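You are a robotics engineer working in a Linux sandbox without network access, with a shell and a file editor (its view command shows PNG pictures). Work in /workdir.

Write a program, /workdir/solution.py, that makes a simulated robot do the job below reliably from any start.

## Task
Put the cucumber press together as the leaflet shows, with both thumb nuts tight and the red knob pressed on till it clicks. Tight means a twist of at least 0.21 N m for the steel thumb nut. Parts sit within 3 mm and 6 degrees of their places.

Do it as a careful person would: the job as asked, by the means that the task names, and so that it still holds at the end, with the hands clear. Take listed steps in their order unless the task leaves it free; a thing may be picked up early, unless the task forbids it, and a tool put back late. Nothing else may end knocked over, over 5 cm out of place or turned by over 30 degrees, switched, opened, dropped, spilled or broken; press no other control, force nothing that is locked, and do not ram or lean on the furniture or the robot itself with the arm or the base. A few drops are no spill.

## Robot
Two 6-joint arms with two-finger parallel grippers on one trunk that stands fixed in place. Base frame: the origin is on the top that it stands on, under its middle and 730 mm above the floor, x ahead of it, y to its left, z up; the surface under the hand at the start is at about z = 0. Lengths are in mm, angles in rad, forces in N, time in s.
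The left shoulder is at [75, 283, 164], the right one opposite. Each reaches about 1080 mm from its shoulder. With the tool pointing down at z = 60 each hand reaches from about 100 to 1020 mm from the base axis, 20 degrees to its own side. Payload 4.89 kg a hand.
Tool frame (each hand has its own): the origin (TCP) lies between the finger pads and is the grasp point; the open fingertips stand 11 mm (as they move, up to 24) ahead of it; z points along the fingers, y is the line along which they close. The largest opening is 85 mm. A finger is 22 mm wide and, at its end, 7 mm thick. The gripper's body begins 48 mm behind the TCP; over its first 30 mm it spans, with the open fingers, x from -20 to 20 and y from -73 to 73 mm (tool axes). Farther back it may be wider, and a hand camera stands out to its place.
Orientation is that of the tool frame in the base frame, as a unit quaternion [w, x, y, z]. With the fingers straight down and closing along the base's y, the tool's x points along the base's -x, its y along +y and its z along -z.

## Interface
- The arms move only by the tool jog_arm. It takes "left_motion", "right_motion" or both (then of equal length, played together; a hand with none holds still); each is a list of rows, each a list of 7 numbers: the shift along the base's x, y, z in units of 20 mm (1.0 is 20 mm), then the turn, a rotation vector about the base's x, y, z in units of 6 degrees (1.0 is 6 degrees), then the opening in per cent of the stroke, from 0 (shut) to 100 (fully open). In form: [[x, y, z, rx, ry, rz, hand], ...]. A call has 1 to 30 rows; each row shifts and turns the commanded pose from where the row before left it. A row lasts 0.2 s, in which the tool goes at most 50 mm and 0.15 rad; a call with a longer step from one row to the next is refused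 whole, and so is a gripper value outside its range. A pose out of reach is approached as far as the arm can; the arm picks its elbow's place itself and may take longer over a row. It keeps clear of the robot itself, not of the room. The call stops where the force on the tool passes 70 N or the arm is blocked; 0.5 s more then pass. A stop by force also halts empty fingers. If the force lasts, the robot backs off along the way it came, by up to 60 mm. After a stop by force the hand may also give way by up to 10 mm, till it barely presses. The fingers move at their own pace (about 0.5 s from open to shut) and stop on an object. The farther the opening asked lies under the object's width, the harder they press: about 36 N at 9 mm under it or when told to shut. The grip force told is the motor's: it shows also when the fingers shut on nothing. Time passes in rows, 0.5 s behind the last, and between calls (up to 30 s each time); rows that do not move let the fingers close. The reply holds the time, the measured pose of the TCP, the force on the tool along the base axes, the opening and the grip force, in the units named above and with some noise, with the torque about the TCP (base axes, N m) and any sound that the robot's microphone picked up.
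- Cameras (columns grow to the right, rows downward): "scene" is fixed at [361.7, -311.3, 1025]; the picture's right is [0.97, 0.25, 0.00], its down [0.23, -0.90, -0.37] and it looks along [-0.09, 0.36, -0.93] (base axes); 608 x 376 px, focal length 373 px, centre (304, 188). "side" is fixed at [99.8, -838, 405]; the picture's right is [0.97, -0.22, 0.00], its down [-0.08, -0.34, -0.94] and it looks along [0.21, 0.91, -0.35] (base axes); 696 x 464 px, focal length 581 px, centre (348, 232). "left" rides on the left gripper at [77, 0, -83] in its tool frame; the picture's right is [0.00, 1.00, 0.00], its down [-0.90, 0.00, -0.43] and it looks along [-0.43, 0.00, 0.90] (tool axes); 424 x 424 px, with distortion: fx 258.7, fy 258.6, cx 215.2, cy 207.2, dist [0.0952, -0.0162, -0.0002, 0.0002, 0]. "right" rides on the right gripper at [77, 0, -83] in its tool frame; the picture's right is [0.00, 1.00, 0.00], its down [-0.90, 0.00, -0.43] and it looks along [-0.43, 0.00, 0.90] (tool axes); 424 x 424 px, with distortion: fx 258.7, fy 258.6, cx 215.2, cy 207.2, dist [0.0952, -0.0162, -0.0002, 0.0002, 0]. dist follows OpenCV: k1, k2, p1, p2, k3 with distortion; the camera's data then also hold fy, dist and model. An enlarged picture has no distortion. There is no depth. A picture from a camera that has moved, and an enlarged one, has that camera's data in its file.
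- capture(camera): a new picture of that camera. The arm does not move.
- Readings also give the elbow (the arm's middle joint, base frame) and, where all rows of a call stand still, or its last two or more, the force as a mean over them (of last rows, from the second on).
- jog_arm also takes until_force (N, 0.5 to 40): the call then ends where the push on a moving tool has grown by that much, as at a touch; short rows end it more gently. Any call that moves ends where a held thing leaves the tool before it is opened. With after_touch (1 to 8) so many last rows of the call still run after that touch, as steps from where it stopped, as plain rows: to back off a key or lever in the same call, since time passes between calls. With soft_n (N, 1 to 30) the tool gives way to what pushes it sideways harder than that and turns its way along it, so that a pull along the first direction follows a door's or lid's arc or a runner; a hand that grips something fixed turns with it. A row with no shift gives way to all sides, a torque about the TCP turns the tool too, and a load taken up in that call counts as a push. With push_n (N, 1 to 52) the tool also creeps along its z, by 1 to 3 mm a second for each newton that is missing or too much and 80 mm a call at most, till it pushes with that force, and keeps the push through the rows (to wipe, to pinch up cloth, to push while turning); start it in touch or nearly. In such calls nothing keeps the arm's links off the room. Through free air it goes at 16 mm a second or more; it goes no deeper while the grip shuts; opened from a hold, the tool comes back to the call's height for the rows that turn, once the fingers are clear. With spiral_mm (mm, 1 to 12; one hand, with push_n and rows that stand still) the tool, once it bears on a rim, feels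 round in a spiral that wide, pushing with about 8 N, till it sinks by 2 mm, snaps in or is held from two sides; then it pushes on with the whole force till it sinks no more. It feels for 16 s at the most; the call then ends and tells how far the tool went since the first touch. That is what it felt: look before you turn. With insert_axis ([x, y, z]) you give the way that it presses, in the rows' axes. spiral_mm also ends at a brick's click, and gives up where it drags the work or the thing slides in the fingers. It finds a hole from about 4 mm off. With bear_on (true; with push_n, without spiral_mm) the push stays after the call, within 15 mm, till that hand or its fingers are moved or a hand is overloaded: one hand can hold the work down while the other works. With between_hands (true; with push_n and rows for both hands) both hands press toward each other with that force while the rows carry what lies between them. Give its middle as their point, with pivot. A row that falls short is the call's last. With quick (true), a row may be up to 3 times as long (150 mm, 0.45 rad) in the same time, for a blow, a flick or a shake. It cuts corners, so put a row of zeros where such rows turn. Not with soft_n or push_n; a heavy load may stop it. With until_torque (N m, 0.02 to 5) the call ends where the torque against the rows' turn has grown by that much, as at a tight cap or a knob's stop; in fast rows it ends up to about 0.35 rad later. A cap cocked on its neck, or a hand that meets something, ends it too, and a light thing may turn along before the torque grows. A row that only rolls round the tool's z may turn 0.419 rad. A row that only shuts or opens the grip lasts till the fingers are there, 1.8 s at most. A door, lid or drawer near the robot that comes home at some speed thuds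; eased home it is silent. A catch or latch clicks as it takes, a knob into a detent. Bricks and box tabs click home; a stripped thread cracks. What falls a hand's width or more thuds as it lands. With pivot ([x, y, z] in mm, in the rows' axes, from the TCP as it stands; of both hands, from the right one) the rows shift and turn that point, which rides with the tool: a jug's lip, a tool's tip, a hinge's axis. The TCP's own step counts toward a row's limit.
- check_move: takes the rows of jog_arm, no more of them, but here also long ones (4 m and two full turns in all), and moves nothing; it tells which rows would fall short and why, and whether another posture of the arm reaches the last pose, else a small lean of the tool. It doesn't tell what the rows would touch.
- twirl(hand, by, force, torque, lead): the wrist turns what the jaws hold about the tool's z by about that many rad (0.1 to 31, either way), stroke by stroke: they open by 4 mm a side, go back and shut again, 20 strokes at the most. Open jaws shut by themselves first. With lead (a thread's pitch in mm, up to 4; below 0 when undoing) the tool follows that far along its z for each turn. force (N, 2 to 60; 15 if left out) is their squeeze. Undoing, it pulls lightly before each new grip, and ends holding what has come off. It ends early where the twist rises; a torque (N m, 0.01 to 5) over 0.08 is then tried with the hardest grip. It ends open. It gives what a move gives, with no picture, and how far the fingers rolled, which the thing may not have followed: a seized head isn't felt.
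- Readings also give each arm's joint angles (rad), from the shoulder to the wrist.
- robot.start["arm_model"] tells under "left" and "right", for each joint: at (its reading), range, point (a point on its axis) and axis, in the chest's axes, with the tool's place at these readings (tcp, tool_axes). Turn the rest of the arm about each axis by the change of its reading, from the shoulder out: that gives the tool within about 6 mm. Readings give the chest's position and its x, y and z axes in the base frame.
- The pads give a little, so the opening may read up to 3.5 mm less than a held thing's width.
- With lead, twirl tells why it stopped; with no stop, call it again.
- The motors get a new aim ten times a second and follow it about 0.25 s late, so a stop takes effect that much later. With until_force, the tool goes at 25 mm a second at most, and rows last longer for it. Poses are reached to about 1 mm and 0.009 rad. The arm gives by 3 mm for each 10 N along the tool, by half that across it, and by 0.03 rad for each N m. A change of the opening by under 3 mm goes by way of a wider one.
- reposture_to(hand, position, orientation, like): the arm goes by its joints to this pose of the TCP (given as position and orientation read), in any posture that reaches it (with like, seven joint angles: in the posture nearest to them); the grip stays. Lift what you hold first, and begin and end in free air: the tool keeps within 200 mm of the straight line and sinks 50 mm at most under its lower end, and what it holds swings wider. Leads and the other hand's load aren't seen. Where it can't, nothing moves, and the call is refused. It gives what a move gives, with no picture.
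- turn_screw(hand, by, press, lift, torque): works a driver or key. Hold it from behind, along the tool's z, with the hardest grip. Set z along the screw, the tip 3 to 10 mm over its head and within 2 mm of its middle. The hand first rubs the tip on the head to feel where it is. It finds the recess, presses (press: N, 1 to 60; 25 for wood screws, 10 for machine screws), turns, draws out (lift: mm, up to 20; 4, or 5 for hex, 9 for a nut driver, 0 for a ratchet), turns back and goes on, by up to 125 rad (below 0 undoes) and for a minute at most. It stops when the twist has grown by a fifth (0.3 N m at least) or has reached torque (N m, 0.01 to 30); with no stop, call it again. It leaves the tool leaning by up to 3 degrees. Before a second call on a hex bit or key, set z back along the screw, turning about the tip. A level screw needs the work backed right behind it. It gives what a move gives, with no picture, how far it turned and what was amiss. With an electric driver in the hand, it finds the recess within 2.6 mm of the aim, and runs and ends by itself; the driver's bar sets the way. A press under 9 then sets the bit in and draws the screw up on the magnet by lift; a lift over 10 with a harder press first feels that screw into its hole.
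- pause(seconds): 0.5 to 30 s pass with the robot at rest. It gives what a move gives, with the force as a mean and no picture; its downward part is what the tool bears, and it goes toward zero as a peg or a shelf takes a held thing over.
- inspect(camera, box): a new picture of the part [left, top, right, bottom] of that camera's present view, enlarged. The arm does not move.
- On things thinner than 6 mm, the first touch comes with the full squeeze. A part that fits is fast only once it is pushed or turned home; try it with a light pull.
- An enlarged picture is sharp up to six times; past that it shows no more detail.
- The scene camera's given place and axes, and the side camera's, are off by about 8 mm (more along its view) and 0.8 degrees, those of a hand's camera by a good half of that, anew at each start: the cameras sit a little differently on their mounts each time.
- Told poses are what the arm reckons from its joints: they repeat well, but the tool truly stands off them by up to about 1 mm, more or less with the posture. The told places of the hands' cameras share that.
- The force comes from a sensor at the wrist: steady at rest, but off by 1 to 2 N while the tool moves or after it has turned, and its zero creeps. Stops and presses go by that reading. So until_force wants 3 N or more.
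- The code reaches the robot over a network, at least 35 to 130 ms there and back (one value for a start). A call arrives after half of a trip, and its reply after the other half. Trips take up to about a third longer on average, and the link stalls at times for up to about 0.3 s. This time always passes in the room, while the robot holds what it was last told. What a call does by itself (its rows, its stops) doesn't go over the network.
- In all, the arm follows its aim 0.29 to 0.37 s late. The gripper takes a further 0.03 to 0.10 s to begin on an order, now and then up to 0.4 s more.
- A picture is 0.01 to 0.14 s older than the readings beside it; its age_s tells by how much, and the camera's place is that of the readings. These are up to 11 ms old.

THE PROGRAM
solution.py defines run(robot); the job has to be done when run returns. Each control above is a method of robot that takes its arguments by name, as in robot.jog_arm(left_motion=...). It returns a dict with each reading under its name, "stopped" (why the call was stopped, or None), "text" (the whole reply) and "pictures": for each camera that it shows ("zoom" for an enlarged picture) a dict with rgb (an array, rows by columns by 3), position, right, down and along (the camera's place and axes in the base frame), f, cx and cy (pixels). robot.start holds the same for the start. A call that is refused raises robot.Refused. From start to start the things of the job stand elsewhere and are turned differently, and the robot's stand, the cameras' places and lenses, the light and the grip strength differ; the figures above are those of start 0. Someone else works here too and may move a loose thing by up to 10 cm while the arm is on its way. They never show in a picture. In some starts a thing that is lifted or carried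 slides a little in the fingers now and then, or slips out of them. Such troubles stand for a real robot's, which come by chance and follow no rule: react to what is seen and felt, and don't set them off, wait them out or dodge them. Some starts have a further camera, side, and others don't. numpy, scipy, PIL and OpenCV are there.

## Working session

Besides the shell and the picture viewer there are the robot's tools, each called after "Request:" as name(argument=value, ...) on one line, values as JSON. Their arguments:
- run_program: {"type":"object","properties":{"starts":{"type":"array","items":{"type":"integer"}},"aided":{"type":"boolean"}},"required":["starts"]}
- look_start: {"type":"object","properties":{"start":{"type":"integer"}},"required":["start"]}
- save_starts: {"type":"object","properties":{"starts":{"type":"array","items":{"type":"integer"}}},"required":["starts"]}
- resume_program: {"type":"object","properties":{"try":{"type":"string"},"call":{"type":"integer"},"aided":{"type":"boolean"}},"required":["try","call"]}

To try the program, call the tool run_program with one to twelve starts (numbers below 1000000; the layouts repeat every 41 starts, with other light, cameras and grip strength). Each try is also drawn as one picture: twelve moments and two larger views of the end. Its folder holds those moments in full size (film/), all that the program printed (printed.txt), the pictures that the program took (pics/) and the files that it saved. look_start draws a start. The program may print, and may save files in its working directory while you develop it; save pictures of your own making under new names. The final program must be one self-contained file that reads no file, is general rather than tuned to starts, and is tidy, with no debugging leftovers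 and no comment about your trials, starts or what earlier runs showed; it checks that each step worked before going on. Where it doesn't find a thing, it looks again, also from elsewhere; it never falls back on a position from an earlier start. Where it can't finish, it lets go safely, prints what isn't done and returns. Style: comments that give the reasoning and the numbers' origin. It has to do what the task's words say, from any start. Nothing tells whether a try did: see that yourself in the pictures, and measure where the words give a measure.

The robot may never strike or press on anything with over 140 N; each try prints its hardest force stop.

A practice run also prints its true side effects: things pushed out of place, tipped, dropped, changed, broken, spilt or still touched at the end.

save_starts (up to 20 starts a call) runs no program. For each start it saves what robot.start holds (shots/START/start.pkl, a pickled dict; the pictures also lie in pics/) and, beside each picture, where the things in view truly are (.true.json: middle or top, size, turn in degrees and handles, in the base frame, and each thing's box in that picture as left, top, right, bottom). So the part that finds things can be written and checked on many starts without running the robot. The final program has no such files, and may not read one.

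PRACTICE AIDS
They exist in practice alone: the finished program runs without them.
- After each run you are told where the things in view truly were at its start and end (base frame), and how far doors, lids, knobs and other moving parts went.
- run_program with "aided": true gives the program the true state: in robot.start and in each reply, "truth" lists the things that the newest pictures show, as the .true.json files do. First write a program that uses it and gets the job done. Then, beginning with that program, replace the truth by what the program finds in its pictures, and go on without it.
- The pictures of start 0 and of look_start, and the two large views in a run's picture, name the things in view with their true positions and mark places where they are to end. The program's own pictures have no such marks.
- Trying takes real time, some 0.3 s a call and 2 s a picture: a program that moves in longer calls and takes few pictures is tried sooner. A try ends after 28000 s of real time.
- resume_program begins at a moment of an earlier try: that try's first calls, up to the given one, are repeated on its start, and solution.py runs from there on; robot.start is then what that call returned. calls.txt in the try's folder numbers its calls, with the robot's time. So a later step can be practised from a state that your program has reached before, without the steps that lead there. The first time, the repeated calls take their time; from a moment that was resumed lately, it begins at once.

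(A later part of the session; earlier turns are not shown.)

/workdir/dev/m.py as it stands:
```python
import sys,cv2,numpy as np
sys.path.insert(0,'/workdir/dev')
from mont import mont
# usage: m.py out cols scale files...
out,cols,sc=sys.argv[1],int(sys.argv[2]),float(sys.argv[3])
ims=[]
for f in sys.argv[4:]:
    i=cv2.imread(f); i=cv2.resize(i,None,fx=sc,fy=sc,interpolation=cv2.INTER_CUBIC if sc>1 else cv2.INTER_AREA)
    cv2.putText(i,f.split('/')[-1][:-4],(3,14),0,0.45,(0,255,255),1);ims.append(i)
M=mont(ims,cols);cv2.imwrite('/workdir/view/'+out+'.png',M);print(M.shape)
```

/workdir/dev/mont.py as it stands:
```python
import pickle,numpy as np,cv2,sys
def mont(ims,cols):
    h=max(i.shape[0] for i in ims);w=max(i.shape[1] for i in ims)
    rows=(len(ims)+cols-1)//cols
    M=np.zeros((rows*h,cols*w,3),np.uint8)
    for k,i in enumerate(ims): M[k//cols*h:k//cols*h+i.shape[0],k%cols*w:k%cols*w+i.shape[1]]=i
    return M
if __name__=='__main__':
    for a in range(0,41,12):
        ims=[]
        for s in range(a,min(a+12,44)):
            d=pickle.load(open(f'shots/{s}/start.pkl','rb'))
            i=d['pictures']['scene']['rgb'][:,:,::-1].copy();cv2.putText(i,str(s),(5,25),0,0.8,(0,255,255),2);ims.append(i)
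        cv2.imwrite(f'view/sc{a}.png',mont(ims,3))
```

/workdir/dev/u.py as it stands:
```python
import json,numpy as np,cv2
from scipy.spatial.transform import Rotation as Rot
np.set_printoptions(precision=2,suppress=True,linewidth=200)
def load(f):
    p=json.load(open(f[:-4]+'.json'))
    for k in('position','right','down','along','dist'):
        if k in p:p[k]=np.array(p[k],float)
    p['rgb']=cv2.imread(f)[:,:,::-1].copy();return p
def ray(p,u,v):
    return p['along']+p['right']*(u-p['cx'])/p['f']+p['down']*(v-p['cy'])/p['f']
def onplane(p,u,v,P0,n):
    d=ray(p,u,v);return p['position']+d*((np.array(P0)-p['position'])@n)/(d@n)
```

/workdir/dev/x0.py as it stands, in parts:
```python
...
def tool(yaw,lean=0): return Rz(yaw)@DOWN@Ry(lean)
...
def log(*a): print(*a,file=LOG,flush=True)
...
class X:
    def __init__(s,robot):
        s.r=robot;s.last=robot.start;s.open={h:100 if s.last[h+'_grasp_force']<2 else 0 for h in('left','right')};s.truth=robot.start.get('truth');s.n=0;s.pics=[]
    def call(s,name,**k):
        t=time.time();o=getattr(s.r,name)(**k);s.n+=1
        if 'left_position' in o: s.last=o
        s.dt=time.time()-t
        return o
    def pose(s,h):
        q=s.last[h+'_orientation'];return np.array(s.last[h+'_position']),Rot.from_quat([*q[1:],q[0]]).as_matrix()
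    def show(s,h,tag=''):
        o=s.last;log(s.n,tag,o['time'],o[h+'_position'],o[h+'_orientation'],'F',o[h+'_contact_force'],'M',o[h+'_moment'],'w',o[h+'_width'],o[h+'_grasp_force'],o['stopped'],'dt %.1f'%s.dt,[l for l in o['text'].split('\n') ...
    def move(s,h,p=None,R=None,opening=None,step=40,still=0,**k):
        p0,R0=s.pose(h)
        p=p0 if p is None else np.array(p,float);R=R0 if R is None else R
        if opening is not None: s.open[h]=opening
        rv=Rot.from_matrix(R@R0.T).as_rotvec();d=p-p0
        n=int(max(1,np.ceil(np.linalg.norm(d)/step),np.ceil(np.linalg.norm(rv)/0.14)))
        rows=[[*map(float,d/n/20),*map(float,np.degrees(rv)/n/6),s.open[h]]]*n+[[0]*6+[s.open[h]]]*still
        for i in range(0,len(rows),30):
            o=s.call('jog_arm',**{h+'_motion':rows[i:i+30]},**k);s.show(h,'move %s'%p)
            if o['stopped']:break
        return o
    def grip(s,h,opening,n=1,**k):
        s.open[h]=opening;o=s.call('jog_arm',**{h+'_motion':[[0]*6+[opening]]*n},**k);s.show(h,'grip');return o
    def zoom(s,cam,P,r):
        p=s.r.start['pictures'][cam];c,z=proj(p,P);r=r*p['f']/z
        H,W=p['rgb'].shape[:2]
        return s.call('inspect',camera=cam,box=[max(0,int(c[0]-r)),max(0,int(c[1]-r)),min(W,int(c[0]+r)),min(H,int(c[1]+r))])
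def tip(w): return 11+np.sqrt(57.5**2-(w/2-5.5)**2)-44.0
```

Request:
run_program(starts=[8])

```text
start 8: the program ran to its end; ended at 44 s after 227 calls; force stops 0; side effects: none; picture: runs/009_start8/film.png
truly, at the start (base frame, mm): press base middle [386.0, -13.0, 76.0], turned -162.0 degrees; juice cup middle [152.0, -6.0, 13.0], turned 46.0 degrees; press shelf middle [341.0, 259.0, 15.0], turned -1.0 degrees; strainer funnel middle [388.0, 462.0, 16.0], turned -120.0 degrees; press barrel middle [106.0, -98.0, 30.0], turned 7.0 degrees; press plunger middle [385.0, -217.0, 47.0], turned 35.0 degrees; press yoke middle [344.0, 342.0, 17.0], turned -1.0 degrees; steel thumb nut middle [480.0, -408.0, 8.0], turned 158.0 degrees; steel thumb nut middle [246.0, -108.0, 8.0], turned -15.0 degrees; palm knob middle [200.0, -193.0, 13.0], turned 49.0 degrees; cucumber press leaflet middle [598.0, -16.0, 133.0], turned -91.0 degrees; bar rest middle [342.0, 297.0, 6.0], turned -1.0 degrees; cell cap middle [465.0, -465.0, 13.0], turned -90.0 degrees; strainer rest middle [365.0, 170.0, 9.0], turned -90.0 degrees; cell cap middle [390.0, -465.0, 13.0], turned -90.0 degrees
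truly, at the end (base frame, mm): press base middle [386.0, -13.0, 76.0], turned -162.0 degrees; juice cup middle [152.0, -6.0, 13.0], turned 46.0 degrees; press shelf middle [341.0, 259.0, 15.0], turned -1.0 degrees; strainer funnel middle [388.0, 462.0, 16.0], turned -120.0 degrees; press barrel middle [106.0, -98.0, 30.0], turned 7.0 degrees; press plunger middle [385.0, -217.0, 47.0], turned 35.0 degrees; press yoke middle [344.0, 342.0, 17.0], turned -1.0 degrees; steel thumb nut middle [480.0, -408.0, 8.0], turned 158.0 degrees; steel thumb nut middle [246.0, -108.0, 8.0], turned -15.0 degrees; palm knob middle [200.0, -193.0, 13.0], turned 49.0 degrees; round cell middle [255.0, -465.0, 25.0], turned -90.0 degrees; round cell middle [320.0, -465.0, 25.0], turned -90.0 degrees; cucumber press leaflet middle [598.0, -16.0, 133.0], turned -91.0 degrees
```

```bash
cd /workdir; cut -c1-170 runs/009_start8/log.txt | tr -d "'" | grep -v move; python3 dev/m.py a 3 0.9 runs/009_start8/pics/2*.png shots/{10,13,17,22}/pics/000_side.png
```

```text
az -0.4 z 25 [252, 252, 252, 252, 252, 252, "(1, he shoulder), 5.0)"]
az -0.4 z 55 [224, 224, 228, 224, 224, 224, "(1, he shoulder), 5.0)"]
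az -0.4 z 85 [208, 216, 224, 207, 208, 197, "(1, he shoulder), 5.0)"]
az -0.4 z 150 [207, 197, 199, 205, 208, 197, "(1, he shoulder), 5.0)"]
az -0.4 z 220 [197, 197, 197, 197, 197, 197, "(1, he shoulder), 5.0)"]
az -0.4 z 300 [185, 185, 185, 185, 185, 183, "(1, he shoulder), 5.0)"]
az 0.7 z 25 [252, 252, 253, 253, 253, 253, 252]
az 0.7 z 55 [224, 224, 224, 230, 225, 224, 224]
az 0.7 z 85 [199, 210, 199, 225, 197, 210, 192]
az 0.7 z 150 [197, 210, 183, 192, 196, 210, 186]
az 0.7 z 220 [180, 185, 169, 161, 180, 185, 171]
az 0.7 z 300 ["(3, this posture, 4.0)", "(3, this posture, 4.0)", "(3, this posture, 5.0)", "(3, this posture, 5.0)", "(3, this posture, 5.0)", "(3, this postu
az 1.7 z 25 ["(1, he shoulder), 64.0)", (2, "robot\s body", 47.0), (2, "robot\s body", 194.0), (2, "robot\s body", 44.0), (2, "robot\s body", 35.0), 253, 
az 1.7 z 55 ["(1, he shoulder), 64.0)", (2, "robot\s body", 17.0), (2, "robot\s body", 164.0), (2, "robot\s body", 14.0), (2, "robot\s body", 5.0), 225, 
az 1.7 z 85 ["(1, he shoulder), 64.0)", 194, (2, "robot\s body", 134.0), 200, 225, 210, 211]
az 1.7 z 150 ["(1, he shoulder), 64.0)", 186, (2, "robot\s body", 70.0), 199, 192, 186, 210]
az 1.7 z 220 ["(1, he shoulder), 64.0)", 175, 185, 177, 158, 175, 185]
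az 1.7 z 300 ["(1, he shoulder), 64.0)", "(3, this posture, 4.0)", "(3, this posture, 4.0)", "(3, this posture, 5.0)", "(3, this posture, 5.0)", "(3, this post
y -150 z 25 [-50, -50, -50, -50]
y -150 z 85 [-50, -50, -50, -50]
y -150 z 150 [-50, -50, -50, -50]
y -150 z 300 [-50, -50, -50, -50]
y -75 z 25 [30, 59, -50, 47]
y -75 z 85 [15, 35, -50, 22]
y -75 z 150 [0, 12, -50, -5]
y -75 z 300 [-36, -24, -50, -40]
y 0 z 25 [111, 110, 111, 74]
y 0 z 85 [90, 96, 90, 59]
y 0 z 150 [74, 80, 74, 44]
y 0 z 300 [37, 45, 37, 7]
y 75 z 25 [37, 60, 37, 71]
y 75 z 85 [20, 36, 20, 47]
y 75 z 150 [1, 12, 1, 27]
y 75 z 300 [-39, -24, -36, -8]
y 150 z 25 [181, 41, 41, 41]
y 150 z 85 [184, 159, 134, 143]
y 150 z 150 [172, 166, 129, 149]
y 150 z 300 [133, 133, 131, 131]
[-5, 5, -6] [-0.3 -1.  -0.2] [0.001, 0.0, 1.0, -0.001]
[0, 0, 0] [-0.1 -0.6 -0.1] [0.0, 0.0, 1.0, 0.0]
[0, 0, -1] [ 0.2 -0.4  0. ] [0.0, 0.0, 1.0, 0.0]
[0.01, 0, 0] [-0.1 -0.5  0.1] [0.001, 0.0, 1.0, 0.0]
[0.01, 0, 0] [-0.3 -0.5  0. ] [0.0, 0.0, 1.0, 0.0]
[0.01, 0, 0] [-0.5 -0.5  0. ] [0.001, 0.0, 1.0, 0.0]
[0, 0.01, 0] [-0.5 -0.7  0.1] [0.001, 0.0, 1.0, 0.0]
[0, 0.01, 0] [-0.5 -0.9  0.1] [0.0, 0.0, 1.0, 0.0]
[0, -0.02, 0] [-0.5 -0.5  0. ] [0.0, 0.0, 1.0, 0.0]
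[0, 0, 1] [-0.1 -0.3  0.2] [0.001, 0.0, 1.0, 0.0]
[0, 0, -1] [-0.6 -0.5  0.1] [0.0, 0.0, 1.0, 0.0]
[2, 0, 0] [ 0.3 -0.7  0.3] [-0.001, 0.0, 1.0, 0.0]
[-2, 0, 0] [ 0.3 -1.  -0.3] [0.002, 0.0, 1.0, 0.0]
[0, 2, 0] [-0.1 -1.1  0. ] [0.0, 0.001, 1.0, -0.002]
[0, -2, 0] [-0.6 -0.3 -0.2] [0.001, 0.0, 1.0, 0.002]
[0, 0, 0] [-0.6 -0.1 -0.1] [0.0, 0.0, 1.0, 0.0]
(836, 1878, 3)
```

View /workdir/view/a.png

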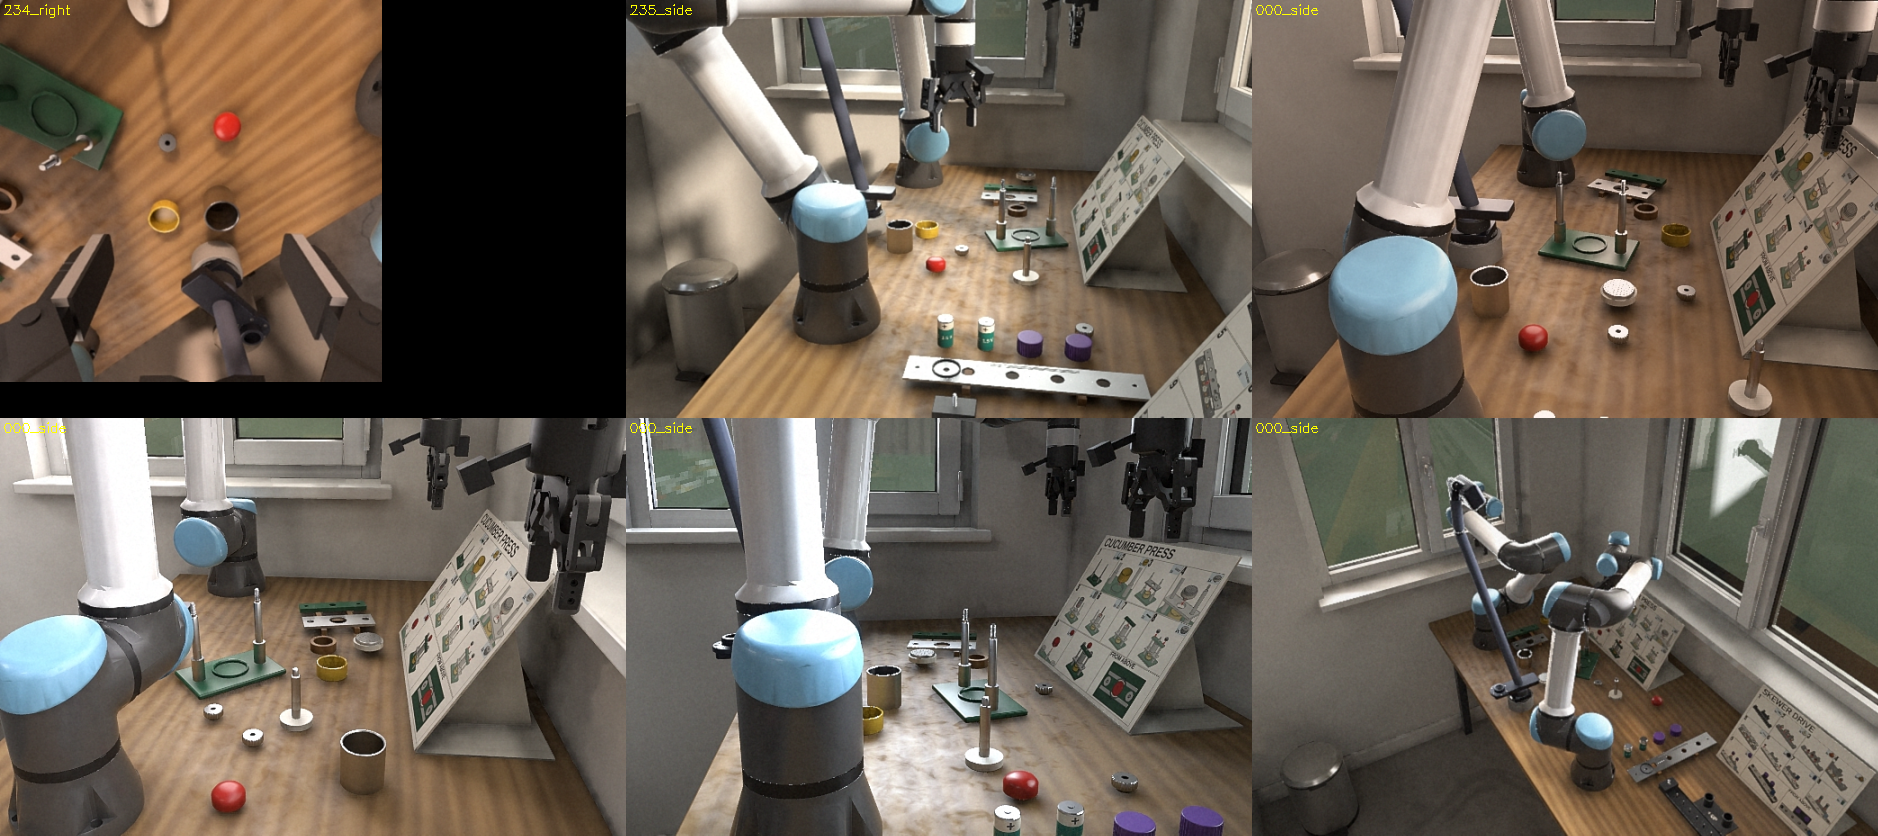

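```bash
cd /workdir; cat >> dev/u.py <<'E'
import glob,pickle
def truth(s):
    T={}
    for f in sorted(glob.glob(f'/workdir/shots/{s%41}/pics/*.true.json')):
        for t in json.load(open(f))['things']: T[(t['name'],tuple(t['centre']))]=t
    return list(T.values())
E
python3 - <<'E'
import sys;sys.path.insert(0,'dev')
from u import *
parts=['press base','juice cup','press shelf','strainer funnel','press barrel','press plunger','press yoke','steel thumb nut','palm knob']
def dist(t,c):
    a=np.radians(t['yaw']);d=c-np.array(t['centre'][:2])
    if t['size'][0]==t['size'][1]:return np.linalg.norm(d)-t['size'][0]/2
    l=np.abs([d@[np.cos(a),np.sin(a)],d@[-np.sin(a),np.cos(a)]])-np.array(t['size'][:2])/2
    return np.linalg.norm(np.maximum(l,0))
M=[]
for s in range(41):
    T=[t for t in truth(s) if 'yaw' in t];o=[]
    for t in T:
        if t['name'] not in parts:continue
        c=np.array(t['centre'][:2]);n=t['name'].split()[-1]
        dl,dr=np.linalg.norm(c-[60,420]),np.linalg.norm(c-[60,-420])
        if min(dl,dr)<255:o.append(f'{n}{c.astype(int).tolist()} arm {min(dl,dr):.0f}/{max(dl,dr):.0f}')
        if np.linalg.norm(c)<140:o.append(f'{n}{c.astype(int).tolist()} pole')
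        if n=='funnel' and t['centre'][2]>17:o.append('onrest')
        for u in T:
            if u is not t and u['name'] not in('bar rest',) and {n,u['name'].split()[-1]}!={'shelf','yoke'} and dist(u,c)<(52 if n!='base' else 100 if 'leaf' in u['name'] else 0):o.append(f"{n}~{u['name'].split()[-1]} {dist(u,c):.0f}")
    print(s,'; '.join(o))
    d=pickle.load(open(f'shots/{s}/start.pkl','rb'))
    for h in('left','right'):
        q=d[h+'_orientation'];R=Rot.from_quat([*q[1:],q[0]]).as_matrix();p=d['pictures'][h];m=R.T@(p['position']-d[h+'_position'])
        if np.linalg.norm(m-[77,0,-83])>1.6:M.append((s,h[0],m.round(1).tolist()))
print(M)
rec,tr=pickle.load(open('runs/007_start2/rec.pkl','rb'))
for h,n,(P,R),p in rec[::4]:print(h,R.T@(p['position']-P))
E
```

```text
0 shelf[223, 295] arm 205/733; plunger[134, -217] arm 216/641; yoke[247, 374] arm 193/816; nut[207, -252] arm 223/688; nut[247, -352] arm 199/794
1 yoke[213, 250] arm 229/687; knob[213, -271] arm 214/708
2 cup~rest 51; nut~leaflet 48; knob[248, -284] arm 232/729
3 plunger[136, -182] arm 250/607
4 barrel[272, -481] arm 221/926; knob[223, -301] arm 202/739
5 base~leaflet 78; shelf[243, 266] arm 239/710; plunger[181, -207] arm 245/639; yoke[265, 346] arm 218/793; nut~plunger 44
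6 cup[61, -98] pole; shelf[168, 221] arm 226/650; plunger[190, -457] arm 135/887; yoke[191, 300] arm 178/732; nut~base 48
7 shelf[227, 248] arm 240/689; yoke[195, 325] arm 165/757
8 nut~cap 39
9 shelf[191, 245] arm 219/678; yoke[230, 318] arm 198/757; nut[125, -299] arm 137/722
10 shelf[257, 327] arm 218/773; yoke[288, 404] arm 229/855; knob[157, -238] arm 206/665
11 yoke[198, 262] arm 210/696; nut[265, -415] arm 205/860
12 cup[210, 299] arm 193/734; barrel[89, -167] arm 255/588; plunger[-2, 135] pole; nut~base 46
13 nut[241, -261] arm 241/705; nut[166, -197] arm 247/626; knob[238, -391] arm 180/830
14 barrel[275, -342] arm 229/792
15 nut[199, -361] arm 151/793
16 onrest; funnel~rest -26; nut[197, -276] arm 199/709; nut~nut 40; nut[188, -330] arm 156/761; nut~nut 40
17 knob[304, -353] arm 253/811
18 cup[114, 16] pole; barrel[77, -181] arm 240/601; plunger[200, -335] arm 164/768; yoke[157, 229] arm 214/656; nut[278, -367] arm 224/817; nut[219, -440] arm 160/875
19 barrel[166, -246] arm 204/674; nut[214, -412] arm 154/846; nut[262, -502] arm 218/944
20 cup[145, 185] arm 250/611; plunger[118, -306] arm 128/728
21 barrel[257, -339] arm 213/784; plunger~leaflet 50; nut[227, -454] arm 170/890
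22 shelf[197, 304] arm 180/737; barrel[119, 193] arm 235/616; yoke[200, 387] arm 144/819; nut~base 40
23 cup[98, 64] pole; onrest; nut~nut 47; nut~leaflet 52; nut~nut 47; knob[230, -381] arm 174/819
24 barrel[219, -278] arm 213/716; nut~plunger 52; knob~base 50
25 onrest; funnel~rest -26
26 onrest; funnel~rest -26; plunger[121, -266] arm 166/689; nut[207, -262] arm 216/698
27 shelf[189, 267] arm 200/699; plunger[131, -232] arm 201/656; yoke[226, 341] arm 184/779
28 cup~plunger 51; shelf[270, 379] arm 214/826; plunger~cup 48; yoke[278, 462] arm 222/909; nut~base 33
29 cup[133, -19] pole; barrel[238, -382] arm 182/822; plunger[127, -205] arm 225/629
30 
31 nut[113, -251] arm 177/673; knob~plunger 51
32 plunger[229, -317] arm 198/756; knob[257, -396] arm 198/839
33 barrel[128, -224] arm 207/648; nut~knob 52; nut~plunger 49
34 cup[106, 67] pole; barrel[257, -418] arm 197/861; nut~base 36; nut~funnel 47; nut~leaflet 36; knob[225, -257] arm 232/697
35 shelf[275, 301] arm 246/752; yoke[309, 377] arm 253/835; nut~base 46
36 nut[164, -263] arm 188/691
37 barrel[228, -309] arm 201/748; knob[131, -25] pole
38 nut[183, -313] arm 163/743; knob[210, -428] arm 150/861
39 
40 funnel~leaflet 49; nut~leaflet 43
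[(5, 'l', [74.4, -1.3, -77.4]), (9, 'l', [79.7, 0.8, -82.3]), (27, 'l', [75.5, 0.8, -83.4]), (38, 'l', [75.0, -0.8, -79.6])]
right [ 76.91   0.3  -83.5 ]
right [ 76.86  -0.03 -83.21]
right [ 76.94   0.31 -83.41]
right [ 76.78   0.36 -83.3 ]
right [ 76.63   0.6  -83.45]
left [ 77.3    0.74 -83.2 ]
left [ 77.34  -0.27 -83.16]
left [ 77.04   0.5  -83.35]
left [ 76.33   0.58 -83.21]
```

```bash
cd /workdir; python3 - <<'E'
s=open('dev/x0.py').read()
s=s.replace("s.n=0;s.pics=[]","s.n=0;s.cmd={h:s.pose(h) for h in('left','right')}")
s=s.replace("        p0,R0=s.pose(h)\n","        p0,R0=s.cmd[h]\n")
s=s.replace("            if o['stopped']:break\n","            if o['stopped']:break\n        s.cmd[h]=s.pose(h) if o['stopped'] or 'commanded pose' in o['text'] or 'out of reach' in o['text'] or 'push_n' in k else (p,R)\n")
s=s.replace("('left_','right_','chest','time')","('left_','right_','chest','time','left joints','right joints')").replace("o['stopped'],'dt %.1f'%s.dt,","'STOP' if o['stopped'] else '',")
open('dev/x0.py','w').write(s)
E
cat dev/x0.py > solution.py; cat >> solution.py <<'E'
def run(robot):
    x=X(robot)
    park={'left':[450,420,400],'right':[450,-420,400]}
    for h in park: x.move(h,[*x.pose(h)[0][:2],400],tool(0));x.move(h,park[h])
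    for i in range(4):
        o=x.call('pause',seconds=.5);P,R=x.pose('right');p=x.call('capture',camera='right')['pictures']['right'];log(P,o['right_orientation'],p['position'],p['along'].tolist(),p['right'].tolist())
    def find(n,far=None):
        L=x.call('capture',camera='scene')['truth']
        L=[q for q in L if q['name']==n and (n=='press base' or q['centre'][2]<50)] or [q for q in x.truth if q['name']==n]
        return L[0]
    # name, hand, width, tip above the foot, foot at first touch, foot seated, yaw from post line
    steps=[('juice cup','left',56,9,17,12,.7),('press shelf','left',56,-3,153,52,0),('strainer funnel','left',58,19,58,40,.7),('press barrel','right',58,35,72,66,1.57),('press plunger','right',14,60,126,72,1.57),('press yoke','left',34,-1,166,128,0),('steel thumb nut','right',30,5.5,153,145,1.57),('steel thumb nut','right',30,5.5,153,145,1.57),('palm knob','right',42,6,166,154,1.57)]
    side=1
    for n,h,w,zt,z1,z2,ry in steps:
        log('=====',n)
        t=find(n);c=t['centre'];yaw=np.radians(t['yaw']) if ry==0 else 0
        x.move(h,[c[0],c[1],300],tool(yaw),100)
        x.move(h,[c[0],c[1],140])
        t=find(n);c=t['centre'];yaw=np.radians(t['yaw']) if ry==0 else 0
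        x.move(h,[c[0],c[1],140],tool(yaw),min(100,(w+20)/.85))
        x.move(h,[c[0],c[1],t['foot_top_z'][0]+zt+tip(w)],still=2)
        x.grip(h,(w+4)/.85);x.grip(h,0,2)
        x.move(h,[c[0],c[1],175+zt+tip(w)])
        b=find('press base');a=np.radians(b['yaw']);B=np.array(b['centre'][:2])
        if 'nut' in n: B=B+side*60*np.array([np.cos(a),np.sin(a)]);side=-side
        yaw=(a+ry+np.pi/2)%np.pi-np.pi/2
        x.move(h,[*B,175+zt+tip(w)],tool(yaw))
        x.move(h,[*B,z1+5+zt+tip(w)],still=3)
        x.call('capture',camera=h);x.zoom('side',[*B,z1+20],70)
        goal=z2+zt+tip(w)
        for k in range(3):
            x.move(h,[*x.cmd[h][0][:2],goal-5],step=3,until_force=5)
            log('above seat',x.pose(h)[0][2]-goal)
            if x.pose(h)[0][2]<goal+2 or 'nut' in n and k==1:break
            x.move(h,push_n=10,spiral_mm=4,still=2)
            log('above seat',x.pose(h)[0][2]-goal)
            if x.pose(h)[0][2]<goal+2 or 'nut' in n or 'knob' in n:break
        x.call('capture',camera=h);x.zoom('side',[*B,z2+40],80)
        if 'nut' in n:
            for k in range(5):
                o=x.call('twirl',hand=h,by=31,force=15,torque=.3,lead=1.25);x.show(h,'twirl');log(x.dt)
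                x.zoom('side',[*B,150],40)
                if 'twist' in o['text']:break
            x.cmd[h]=x.pose(h)
        if 'knob' in n:
            for f in (15,25,35,45):
                o=x.move(h,push_n=f,still=6)
                if 'click' in o['text']:break
        x.grip(h,(w+14)/.85)
        x.move(h,[*x.cmd[h][0][:2],300])
        x.call('capture',camera=h);o=x.zoom('side',[*b['centre'][:2],90],100)
        log([(q['name'],q['centre'],q['tilt'],q['foot_top_z']) for q in o['truth'] if q['name'] in(n,'press base')])
        x.move(h,park[h],tool(0))
E
```

```text
(no output)
```

Request:
run_program(starts=[30], aided=true)

```text
start 30: the program ran to its end; ended at 666 s after 239 calls; force stops 0; side effects: none; picture: runs/010_start30/film.png
truly, at the start (base frame, mm): press base middle [243.0, -108.0, 76.0], turned -11.0 degrees; juice cup middle [408.0, -153.0, 13.0], turned -122.0 degrees; press shelf middle [357.0, 189.0, 15.0], turned 29.0 degrees; strainer funnel middle [265.0, 35.0, 16.0], turned 179.0 degrees; press barrel middle [457.0, -52.0, 30.0], turned 124.0 degrees; press plunger middle [309.0, -284.0, 47.0], turned 158.0 degrees; press yoke middle [317.0, 262.0, 17.0], turned 29.0 degrees; steel thumb nut middle [384.0, -427.0, 8.0], turned 170.0 degrees; steel thumb nut middle [233.0, -220.0, 8.0], turned 105.0 degrees; palm knob middle [392.0, -298.0, 13.0], turned -125.0 degrees; cucumber press leaflet middle [615.0, -53.0, 133.0], turned -90.0 degrees; bar rest middle [339.0, 223.0, 6.0], turned 29.0 degrees; strainer rest middle [365.0, 70.0, 9.0], turned -90.0 degrees; cell cap middle [465.0, -565.0, 13.0], turned -90.0 degrees; cell cap middle [390.0, -565.0, 13.0], turned -90.0 degrees; round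 cell middle [320.0, -565.0, 25.0], turned -90.0 degrees
truly, at the end (base frame, mm): press base middle [242.0, -109.0, 76.0], turned -13.0 degrees; juice cup middle [242.0, -109.0, 25.0], turned -95.0 degrees; press shelf middle [241.0, -108.0, 55.0], turned -13.0 degrees; strainer funnel middle [241.0, -109.0, 58.0], turned -151.0 degrees; press barrel middle [168.0, -185.0, 28.0], turned -27.0 degrees; press plunger middle [308.0, -283.0, 47.0], turned 158.0 degrees; press yoke middle [242.0, -109.0, 134.0], turned -12.0 degrees; steel thumb nut middle [300.0, -123.0, 147.0], turned -132.0 degrees; steel thumb nut middle [183.0, -96.0, 147.0], turned 163.0 degrees; palm knob middle [242.0, -108.0, 152.0], turned -49.0 degrees; cell cap middle [465.0, -565.0, 13.0], turned -90.0 degrees; cell cap middle [390.0, -565.0, 13.0], turned -90.0 degrees; round cell middle [320.0, -565.0, 25.0], turned -90.0 degrees; round cell middle [255.0, -565.0, 25.0], turned -90.0 degrees; gear cover middle [380.0, -655.0, 17.0], turned -180.0 degrees; cover rest middle [380.0, -655.0, 6.0], turned 0.0 degrees
```

```bash
cd /workdir; python3 - <<'E'
import re
L=open('runs/010_start30/log.txt').read().split('\n')
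for i,l in enumerate(L):
    if ' move ' in l and l.endswith('[]') and not (i+1<len(L) and L[i+1].startswith('above')): continue
    if ' grip ' in l and l.endswith('[]'):continue
    l=re.sub(r'move \[.*?\] ','',l)
    if ' F [' in l: l=re.sub(r'\] \[[^\]]*\] F',"] F",l)
    l=l.replace('; the commanded pose is now the measured one','').replace(', ',',')
    print(l[:420])
E
python3 dev/m.py a 6 0.46 $(ls runs/010_start30/pics/*_zoom.png)
```

```text
[ 449.6 -419.4  400. ] [0.001,0.0,1.0,0.0] [ 372.5 -419.4  483.4] [0.4333,-0.0009,-0.9013] [0.0002,1.0,-0.001]
[ 449.6 -419.4  400. ] [0.001,0.0,1.0,0.0] [ 372.5 -419.4  483.4] [0.4333,-0.0009,-0.9013] [0.0002,1.0,-0.0009]
[ 449.6 -419.4  400. ] [0.001,0.0,1.0,0.0] [ 372.5 -419.4  483.4] [0.4333,-0.0009,-0.9013] [0.0002,1.0,-0.0009]
[ 449.6 -419.4  400. ] [0.001,0.0,1.0,0.0] [ 372.5 -419.4  483.4] [0.4333,-0.0009,-0.9013] [0.0002,1.0,-0.0009]
===== juice cup
27 31.2 [243.4,-107.7,40.7] F [-0.3,-0.3,0.7] M [0.03,-0.04,0.0] w 55.2 25.4 STOP ["stopped in row 5 (left hand): the force on the tool changed by as much as was asked; the commanded pose now lies on the row's line,as far along as the tool got"]
above seat -0.21502622129180793
[('press base',[243.0,-108.0,76.0],0,[0.0,153.0]),('juice cup',[243.0,-108.0,25.0],0,[12.0,38.0])]
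===== press shelf
50 64.1 [243.7,-108.1,69.1] F [0.5,-0.4,0.7] M [0.05,0.12,0.02] w 56.1 25.6 STOP ["stopped in row 7 (left hand): the force on the tool changed by as much as was asked; the commanded pose now lies on the row's line,as far along as the tool got"]
above seat 0.18497377870818354
[('press base',[243.0,-108.0,76.0],0,[0.0,153.0]),('press shelf',[244.0,-108.0,55.0],0,[52.0,58.0])]
===== strainer funnel
72 90.8 [243.0,-107.6,80.7] F [-0.1,-0.3,0.6] M [0.02,-0.03,-0.02] w 58.1 26.2 STOP ["stopped in row 10 (left hand): the force on the tool changed by as much as was asked; the commanded pose now lies on the row's line,as far along as the tool got"]
above seat 2.221432946392298
73 108.2 [243.8,-106.9,80.7] F [-2.7,-2.8,6.8] M [0.05,0.18,-0.03] w 58.1 25.5  ['the left tool went since the first touch: [0.7,0.9,0.0]']
above seat 2.221432946392298
74 109.3 [244.3,-105.7,80.9] F [-2.2,-1.7,0.8] M [0.0,0.01,0.01] w 58.1 26.2 STOP ["stopped in row 3 (left hand): the force on the tool changed by as much as was asked; the commanded pose now lies on the row's line,as far along as the tool got"]
above seat 2.4214329463923008
75 126.7 [240.7,-105.7,80.7] F [2.4,-1.5,9.5] M [0.02,-0.08,-0.03] w 58.1 25.6  ['the left tool went since the first touch: [-3.3,0.0,-0.2]']
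above seat 2.221432946392298
76 127.8 [240.8,-105.7,80.8] F [0.3,-3.4,1.0] M [-0.05,-0.08,-0.01] w 58.1 25.7 STOP ["stopped in row 2 (left hand): the force on the tool changed by as much as was asked; the commanded pose now lies on the row's line,as far along as the tool got"]
above seat 2.3214329463922923
77 133.8 [243.6,-108.3,80.6] F [-1.8,-0.8,0.8] M [-0.03,-0.05,-0.02] w 58.1 25.6 STOP ['the left tool went since the first touch: [2.5,-2.5,-0.1]','stopped in row 3 (left hand): it sank and bears again,or is held from two sides']
above seat 2.1214329463922894
[('press base',[242.0,-108.0,76.0],0,[0.0,153.0]),('strainer funnel',[243.0,-108.0,58.0],0,[42.0,74.0])]
===== press barrel
99 159.4 [241.7,-107.7,127.5] F [0.4,0.0,-1.8] M [0.0,0.02,0.01] w 56.8 25.6 STOP ["stopped in row 4 (right hand): the force on the tool changed by as much as was asked; the commanded pose now lies on the row's line,as far along as the tool got"]
above seat 7.021432946392295
100 176.8 [235.5,-112.0,128.3] F [5.7,-11.9,9.1] M [0.14,0.18,0.36] w 56.8 25.5  ['the right tool went since the first touch: [-6.0,-4.4,1.2]']
above seat 7.8214329463923065
101 178.0 [235.3,-112.3,128.0] F [4.1,-7.3,0.1] M [0.18,0.13,0.32] w 56.8 25.4 STOP ["stopped in row 3 (right hand): the force on the tool changed by as much as was asked; the commanded pose now lies on the row's line,as far along as the tool got"]
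above seat 7.521432946392295
102 186.5 [238.8,-120.5,126.8] F [0.5,1.9,3.7] M [0.06,0.2,-0.07] w 56.8 25.2  ['the right tool went since the first touch: [3.6,-8.9,-1.7]']
above seat 6.321432946392292
103 187.6 [238.9,-120.7,126.8] F [1.5,-0.5,-1.2] M [0.03,0.11,-0.01] w 56.8 26.1 STOP ["stopped in row 2 (right hand): the force on the tool changed by as much as was asked; the commanded pose now lies on the row's line,as far along as the tool got"]
above seat 6.321432946392292
104 200.1 [232.8,-125.0,121.6] F [0.7,-1.0,-1.2] M [0.04,-0.04,-0.01] w 56.8 25.9 STOP ['the right tool went since the first touch: [-5.7,-4.5,-5.1]','stopped in row 3 (right hand): it sank and bears again,or is held from two sides']
above seat 1.1214329463922894
[('press base',[242.0,-107.0,76.0],0,[0.0,153.0]),('press barrel',[168.0,-184.0,28.0],90,[-12.0,69.0])]
===== press plunger
120 218.2 [309.0,-282.6,258.9] F [-0.2,-0.6,2.3] M [0.12,-0.11,-0.04] w 0.0 18.8 STOP ['stopped in row 5 (right hand): the held thing left the tool']
126 228.3 [242.1,-106.6,152.3] F [0.2,-0.1,0.7] M [0.03,0.01,-0.01] w 0.0 18.7  []
above seat -4.180431452799638
[('press base',[242.0,-107.0,76.0],0,[0.0,153.0]),('press plunger',[308.0,-283.0,47.0],0,[0.0,94.0])]
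===== press yoke
148 254.1 [242.2,-106.7,153.1] F [-0.2,-0.2,-2.0] M [0.02,-0.04,0.01] w 34.1 26.0 STOP ["stopped in row 16 (left hand): the force on the tool changed by as much as was asked; the commanded pose now lies on the row's line,as far along as the tool got"]
above seat 2.7617359159868897
149 260.1 [240.6,-108.7,151.3] F [2.5,-1.1,-1.3] M [0.0,-0.01,-0.04] w 34.1 26.4 STOP ['the left tool went since the first touch: [-1.7,-1.5,-0.2]','stopped in row 3 (left hand): it sank and bears again,or is held from two sides']
above seat 0.9617359159869068
[('press base',[242.0,-109.0,76.0],0,[0.0,153.0]),('press yoke',[241.0,-109.0,134.0],0,[129.0,139.0])]
===== steel thumb nut
171 284.2 [300.9,-122.4,176.5] F [-0.1,-0.5,0.1] M [0.05,-0.02,0.03] w 29.3 25.6 STOP ["stopped in row 6 (right hand): the force on the tool changed by as much as was asked; the commanded pose now lies on the row's line,as far along as the tool got"]
above seat 2.2902124849686913
172 289.8 [301.5,-122.6,176.0] F [-0.6,2.1,-0.1] M [-0.03,-0.05,-0.01] w 29.3 25.7 STOP ['the right tool went since the first touch: [0.8,-0.3,-0.5]','stopped in row 3 (right hand): it sank and bears again,or is held from two sides']
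above seat 1.7902124849686913
175 twirl 355.9 [301.5,-122.0,172.1] F [-0.8,-0.1,5.3] M [0.1,-0.23,-0.08] w 44.4 0.0  ['fingers rolled: 19.199','strokes: 7']
78.2086591720581
177 twirl 418.8 [302.0,-121.8,169.7] F [-1.5,0.2,5.6] M [0.05,-0.32,-0.08] w 44.4 0.1  ['fingers rolled: 15.708','strokes: 6']
79.30296111106873
179 twirl 444.1 [301.6,-122.5,168.9] F [-1.0,-0.3,3.6] M [0.11,-0.22,-0.06] w 44.4 0.2 STOP ['fingers rolled: 2.234','strokes: 3','stopped: the twist at the wrist rose to the torque asked for']
32.4800591468811
[('press base',[243.0,-108.0,76.0],0,[0.0,153.0]),('steel thumb nut',[301.0,-123.0,147.0],0,[139.0,155.0]),('steel thumb nut',[234.0,-223.0,8.0],0,[0.0,16.0])]
===== steel thumb nut
200 467.7 [185.0,-94.0,176.0] F [0.0,0.0,0.2] M [0.01,0.01,-0.01] w 29.3 25.7 STOP ["stopped in row 6 (right hand): the force on the tool changed by as much as was asked; the commanded pose now lies on the row's line,as far along as the tool got"]
above seat 1.7902124849686913
203 twirl 532.3 [184.6,-94.3,172.3] F [-0.7,-0.1,5.2] M [0.12,-0.19,-0.09] w 44.4 0.0  ['fingers rolled: 18.85','strokes: 7']
70.6005928516388
205 twirl 593.3 [184.3,-95.1,168.7] F [-0.5,-0.1,5.2] M [0.11,-0.2,-0.08] w 44.4 0.0  ['fingers rolled: 15.708','strokes: 6']
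67.43794584274292
207 twirl 626.8 [183.6,-95.3,167.9] F [-0.7,-0.2,1.0] M [0.07,-0.12,-0.01] w 44.4 0.2 STOP ['fingers rolled: 3.159','strokes: 4','stopped: the twist at the wrist rose to the torque asked for']
51.790826082229614
[('press base',[242.0,-109.0,76.0],0,[0.0,153.0]),('steel thumb nut',[300.0,-123.0,147.0],0,[139.0,155.0]),('steel thumb nut',[183.0,-96.0,147.0],0,[139.0,155.0])]
===== palm knob
228 651.2 [242.0,-109.0,177.0] F [-0.3,0.2,-0.3] M [-0.04,-0.02,0.0] w 41.6 25.6  []
above seat -5.3714727996285205
[('press base',[242.0,-109.0,76.0],0,[0.0,153.0]),('palm knob',[242.0,-108.0,152.0],0,[139.0,165.0])]

(1278, 1920, 3)
```

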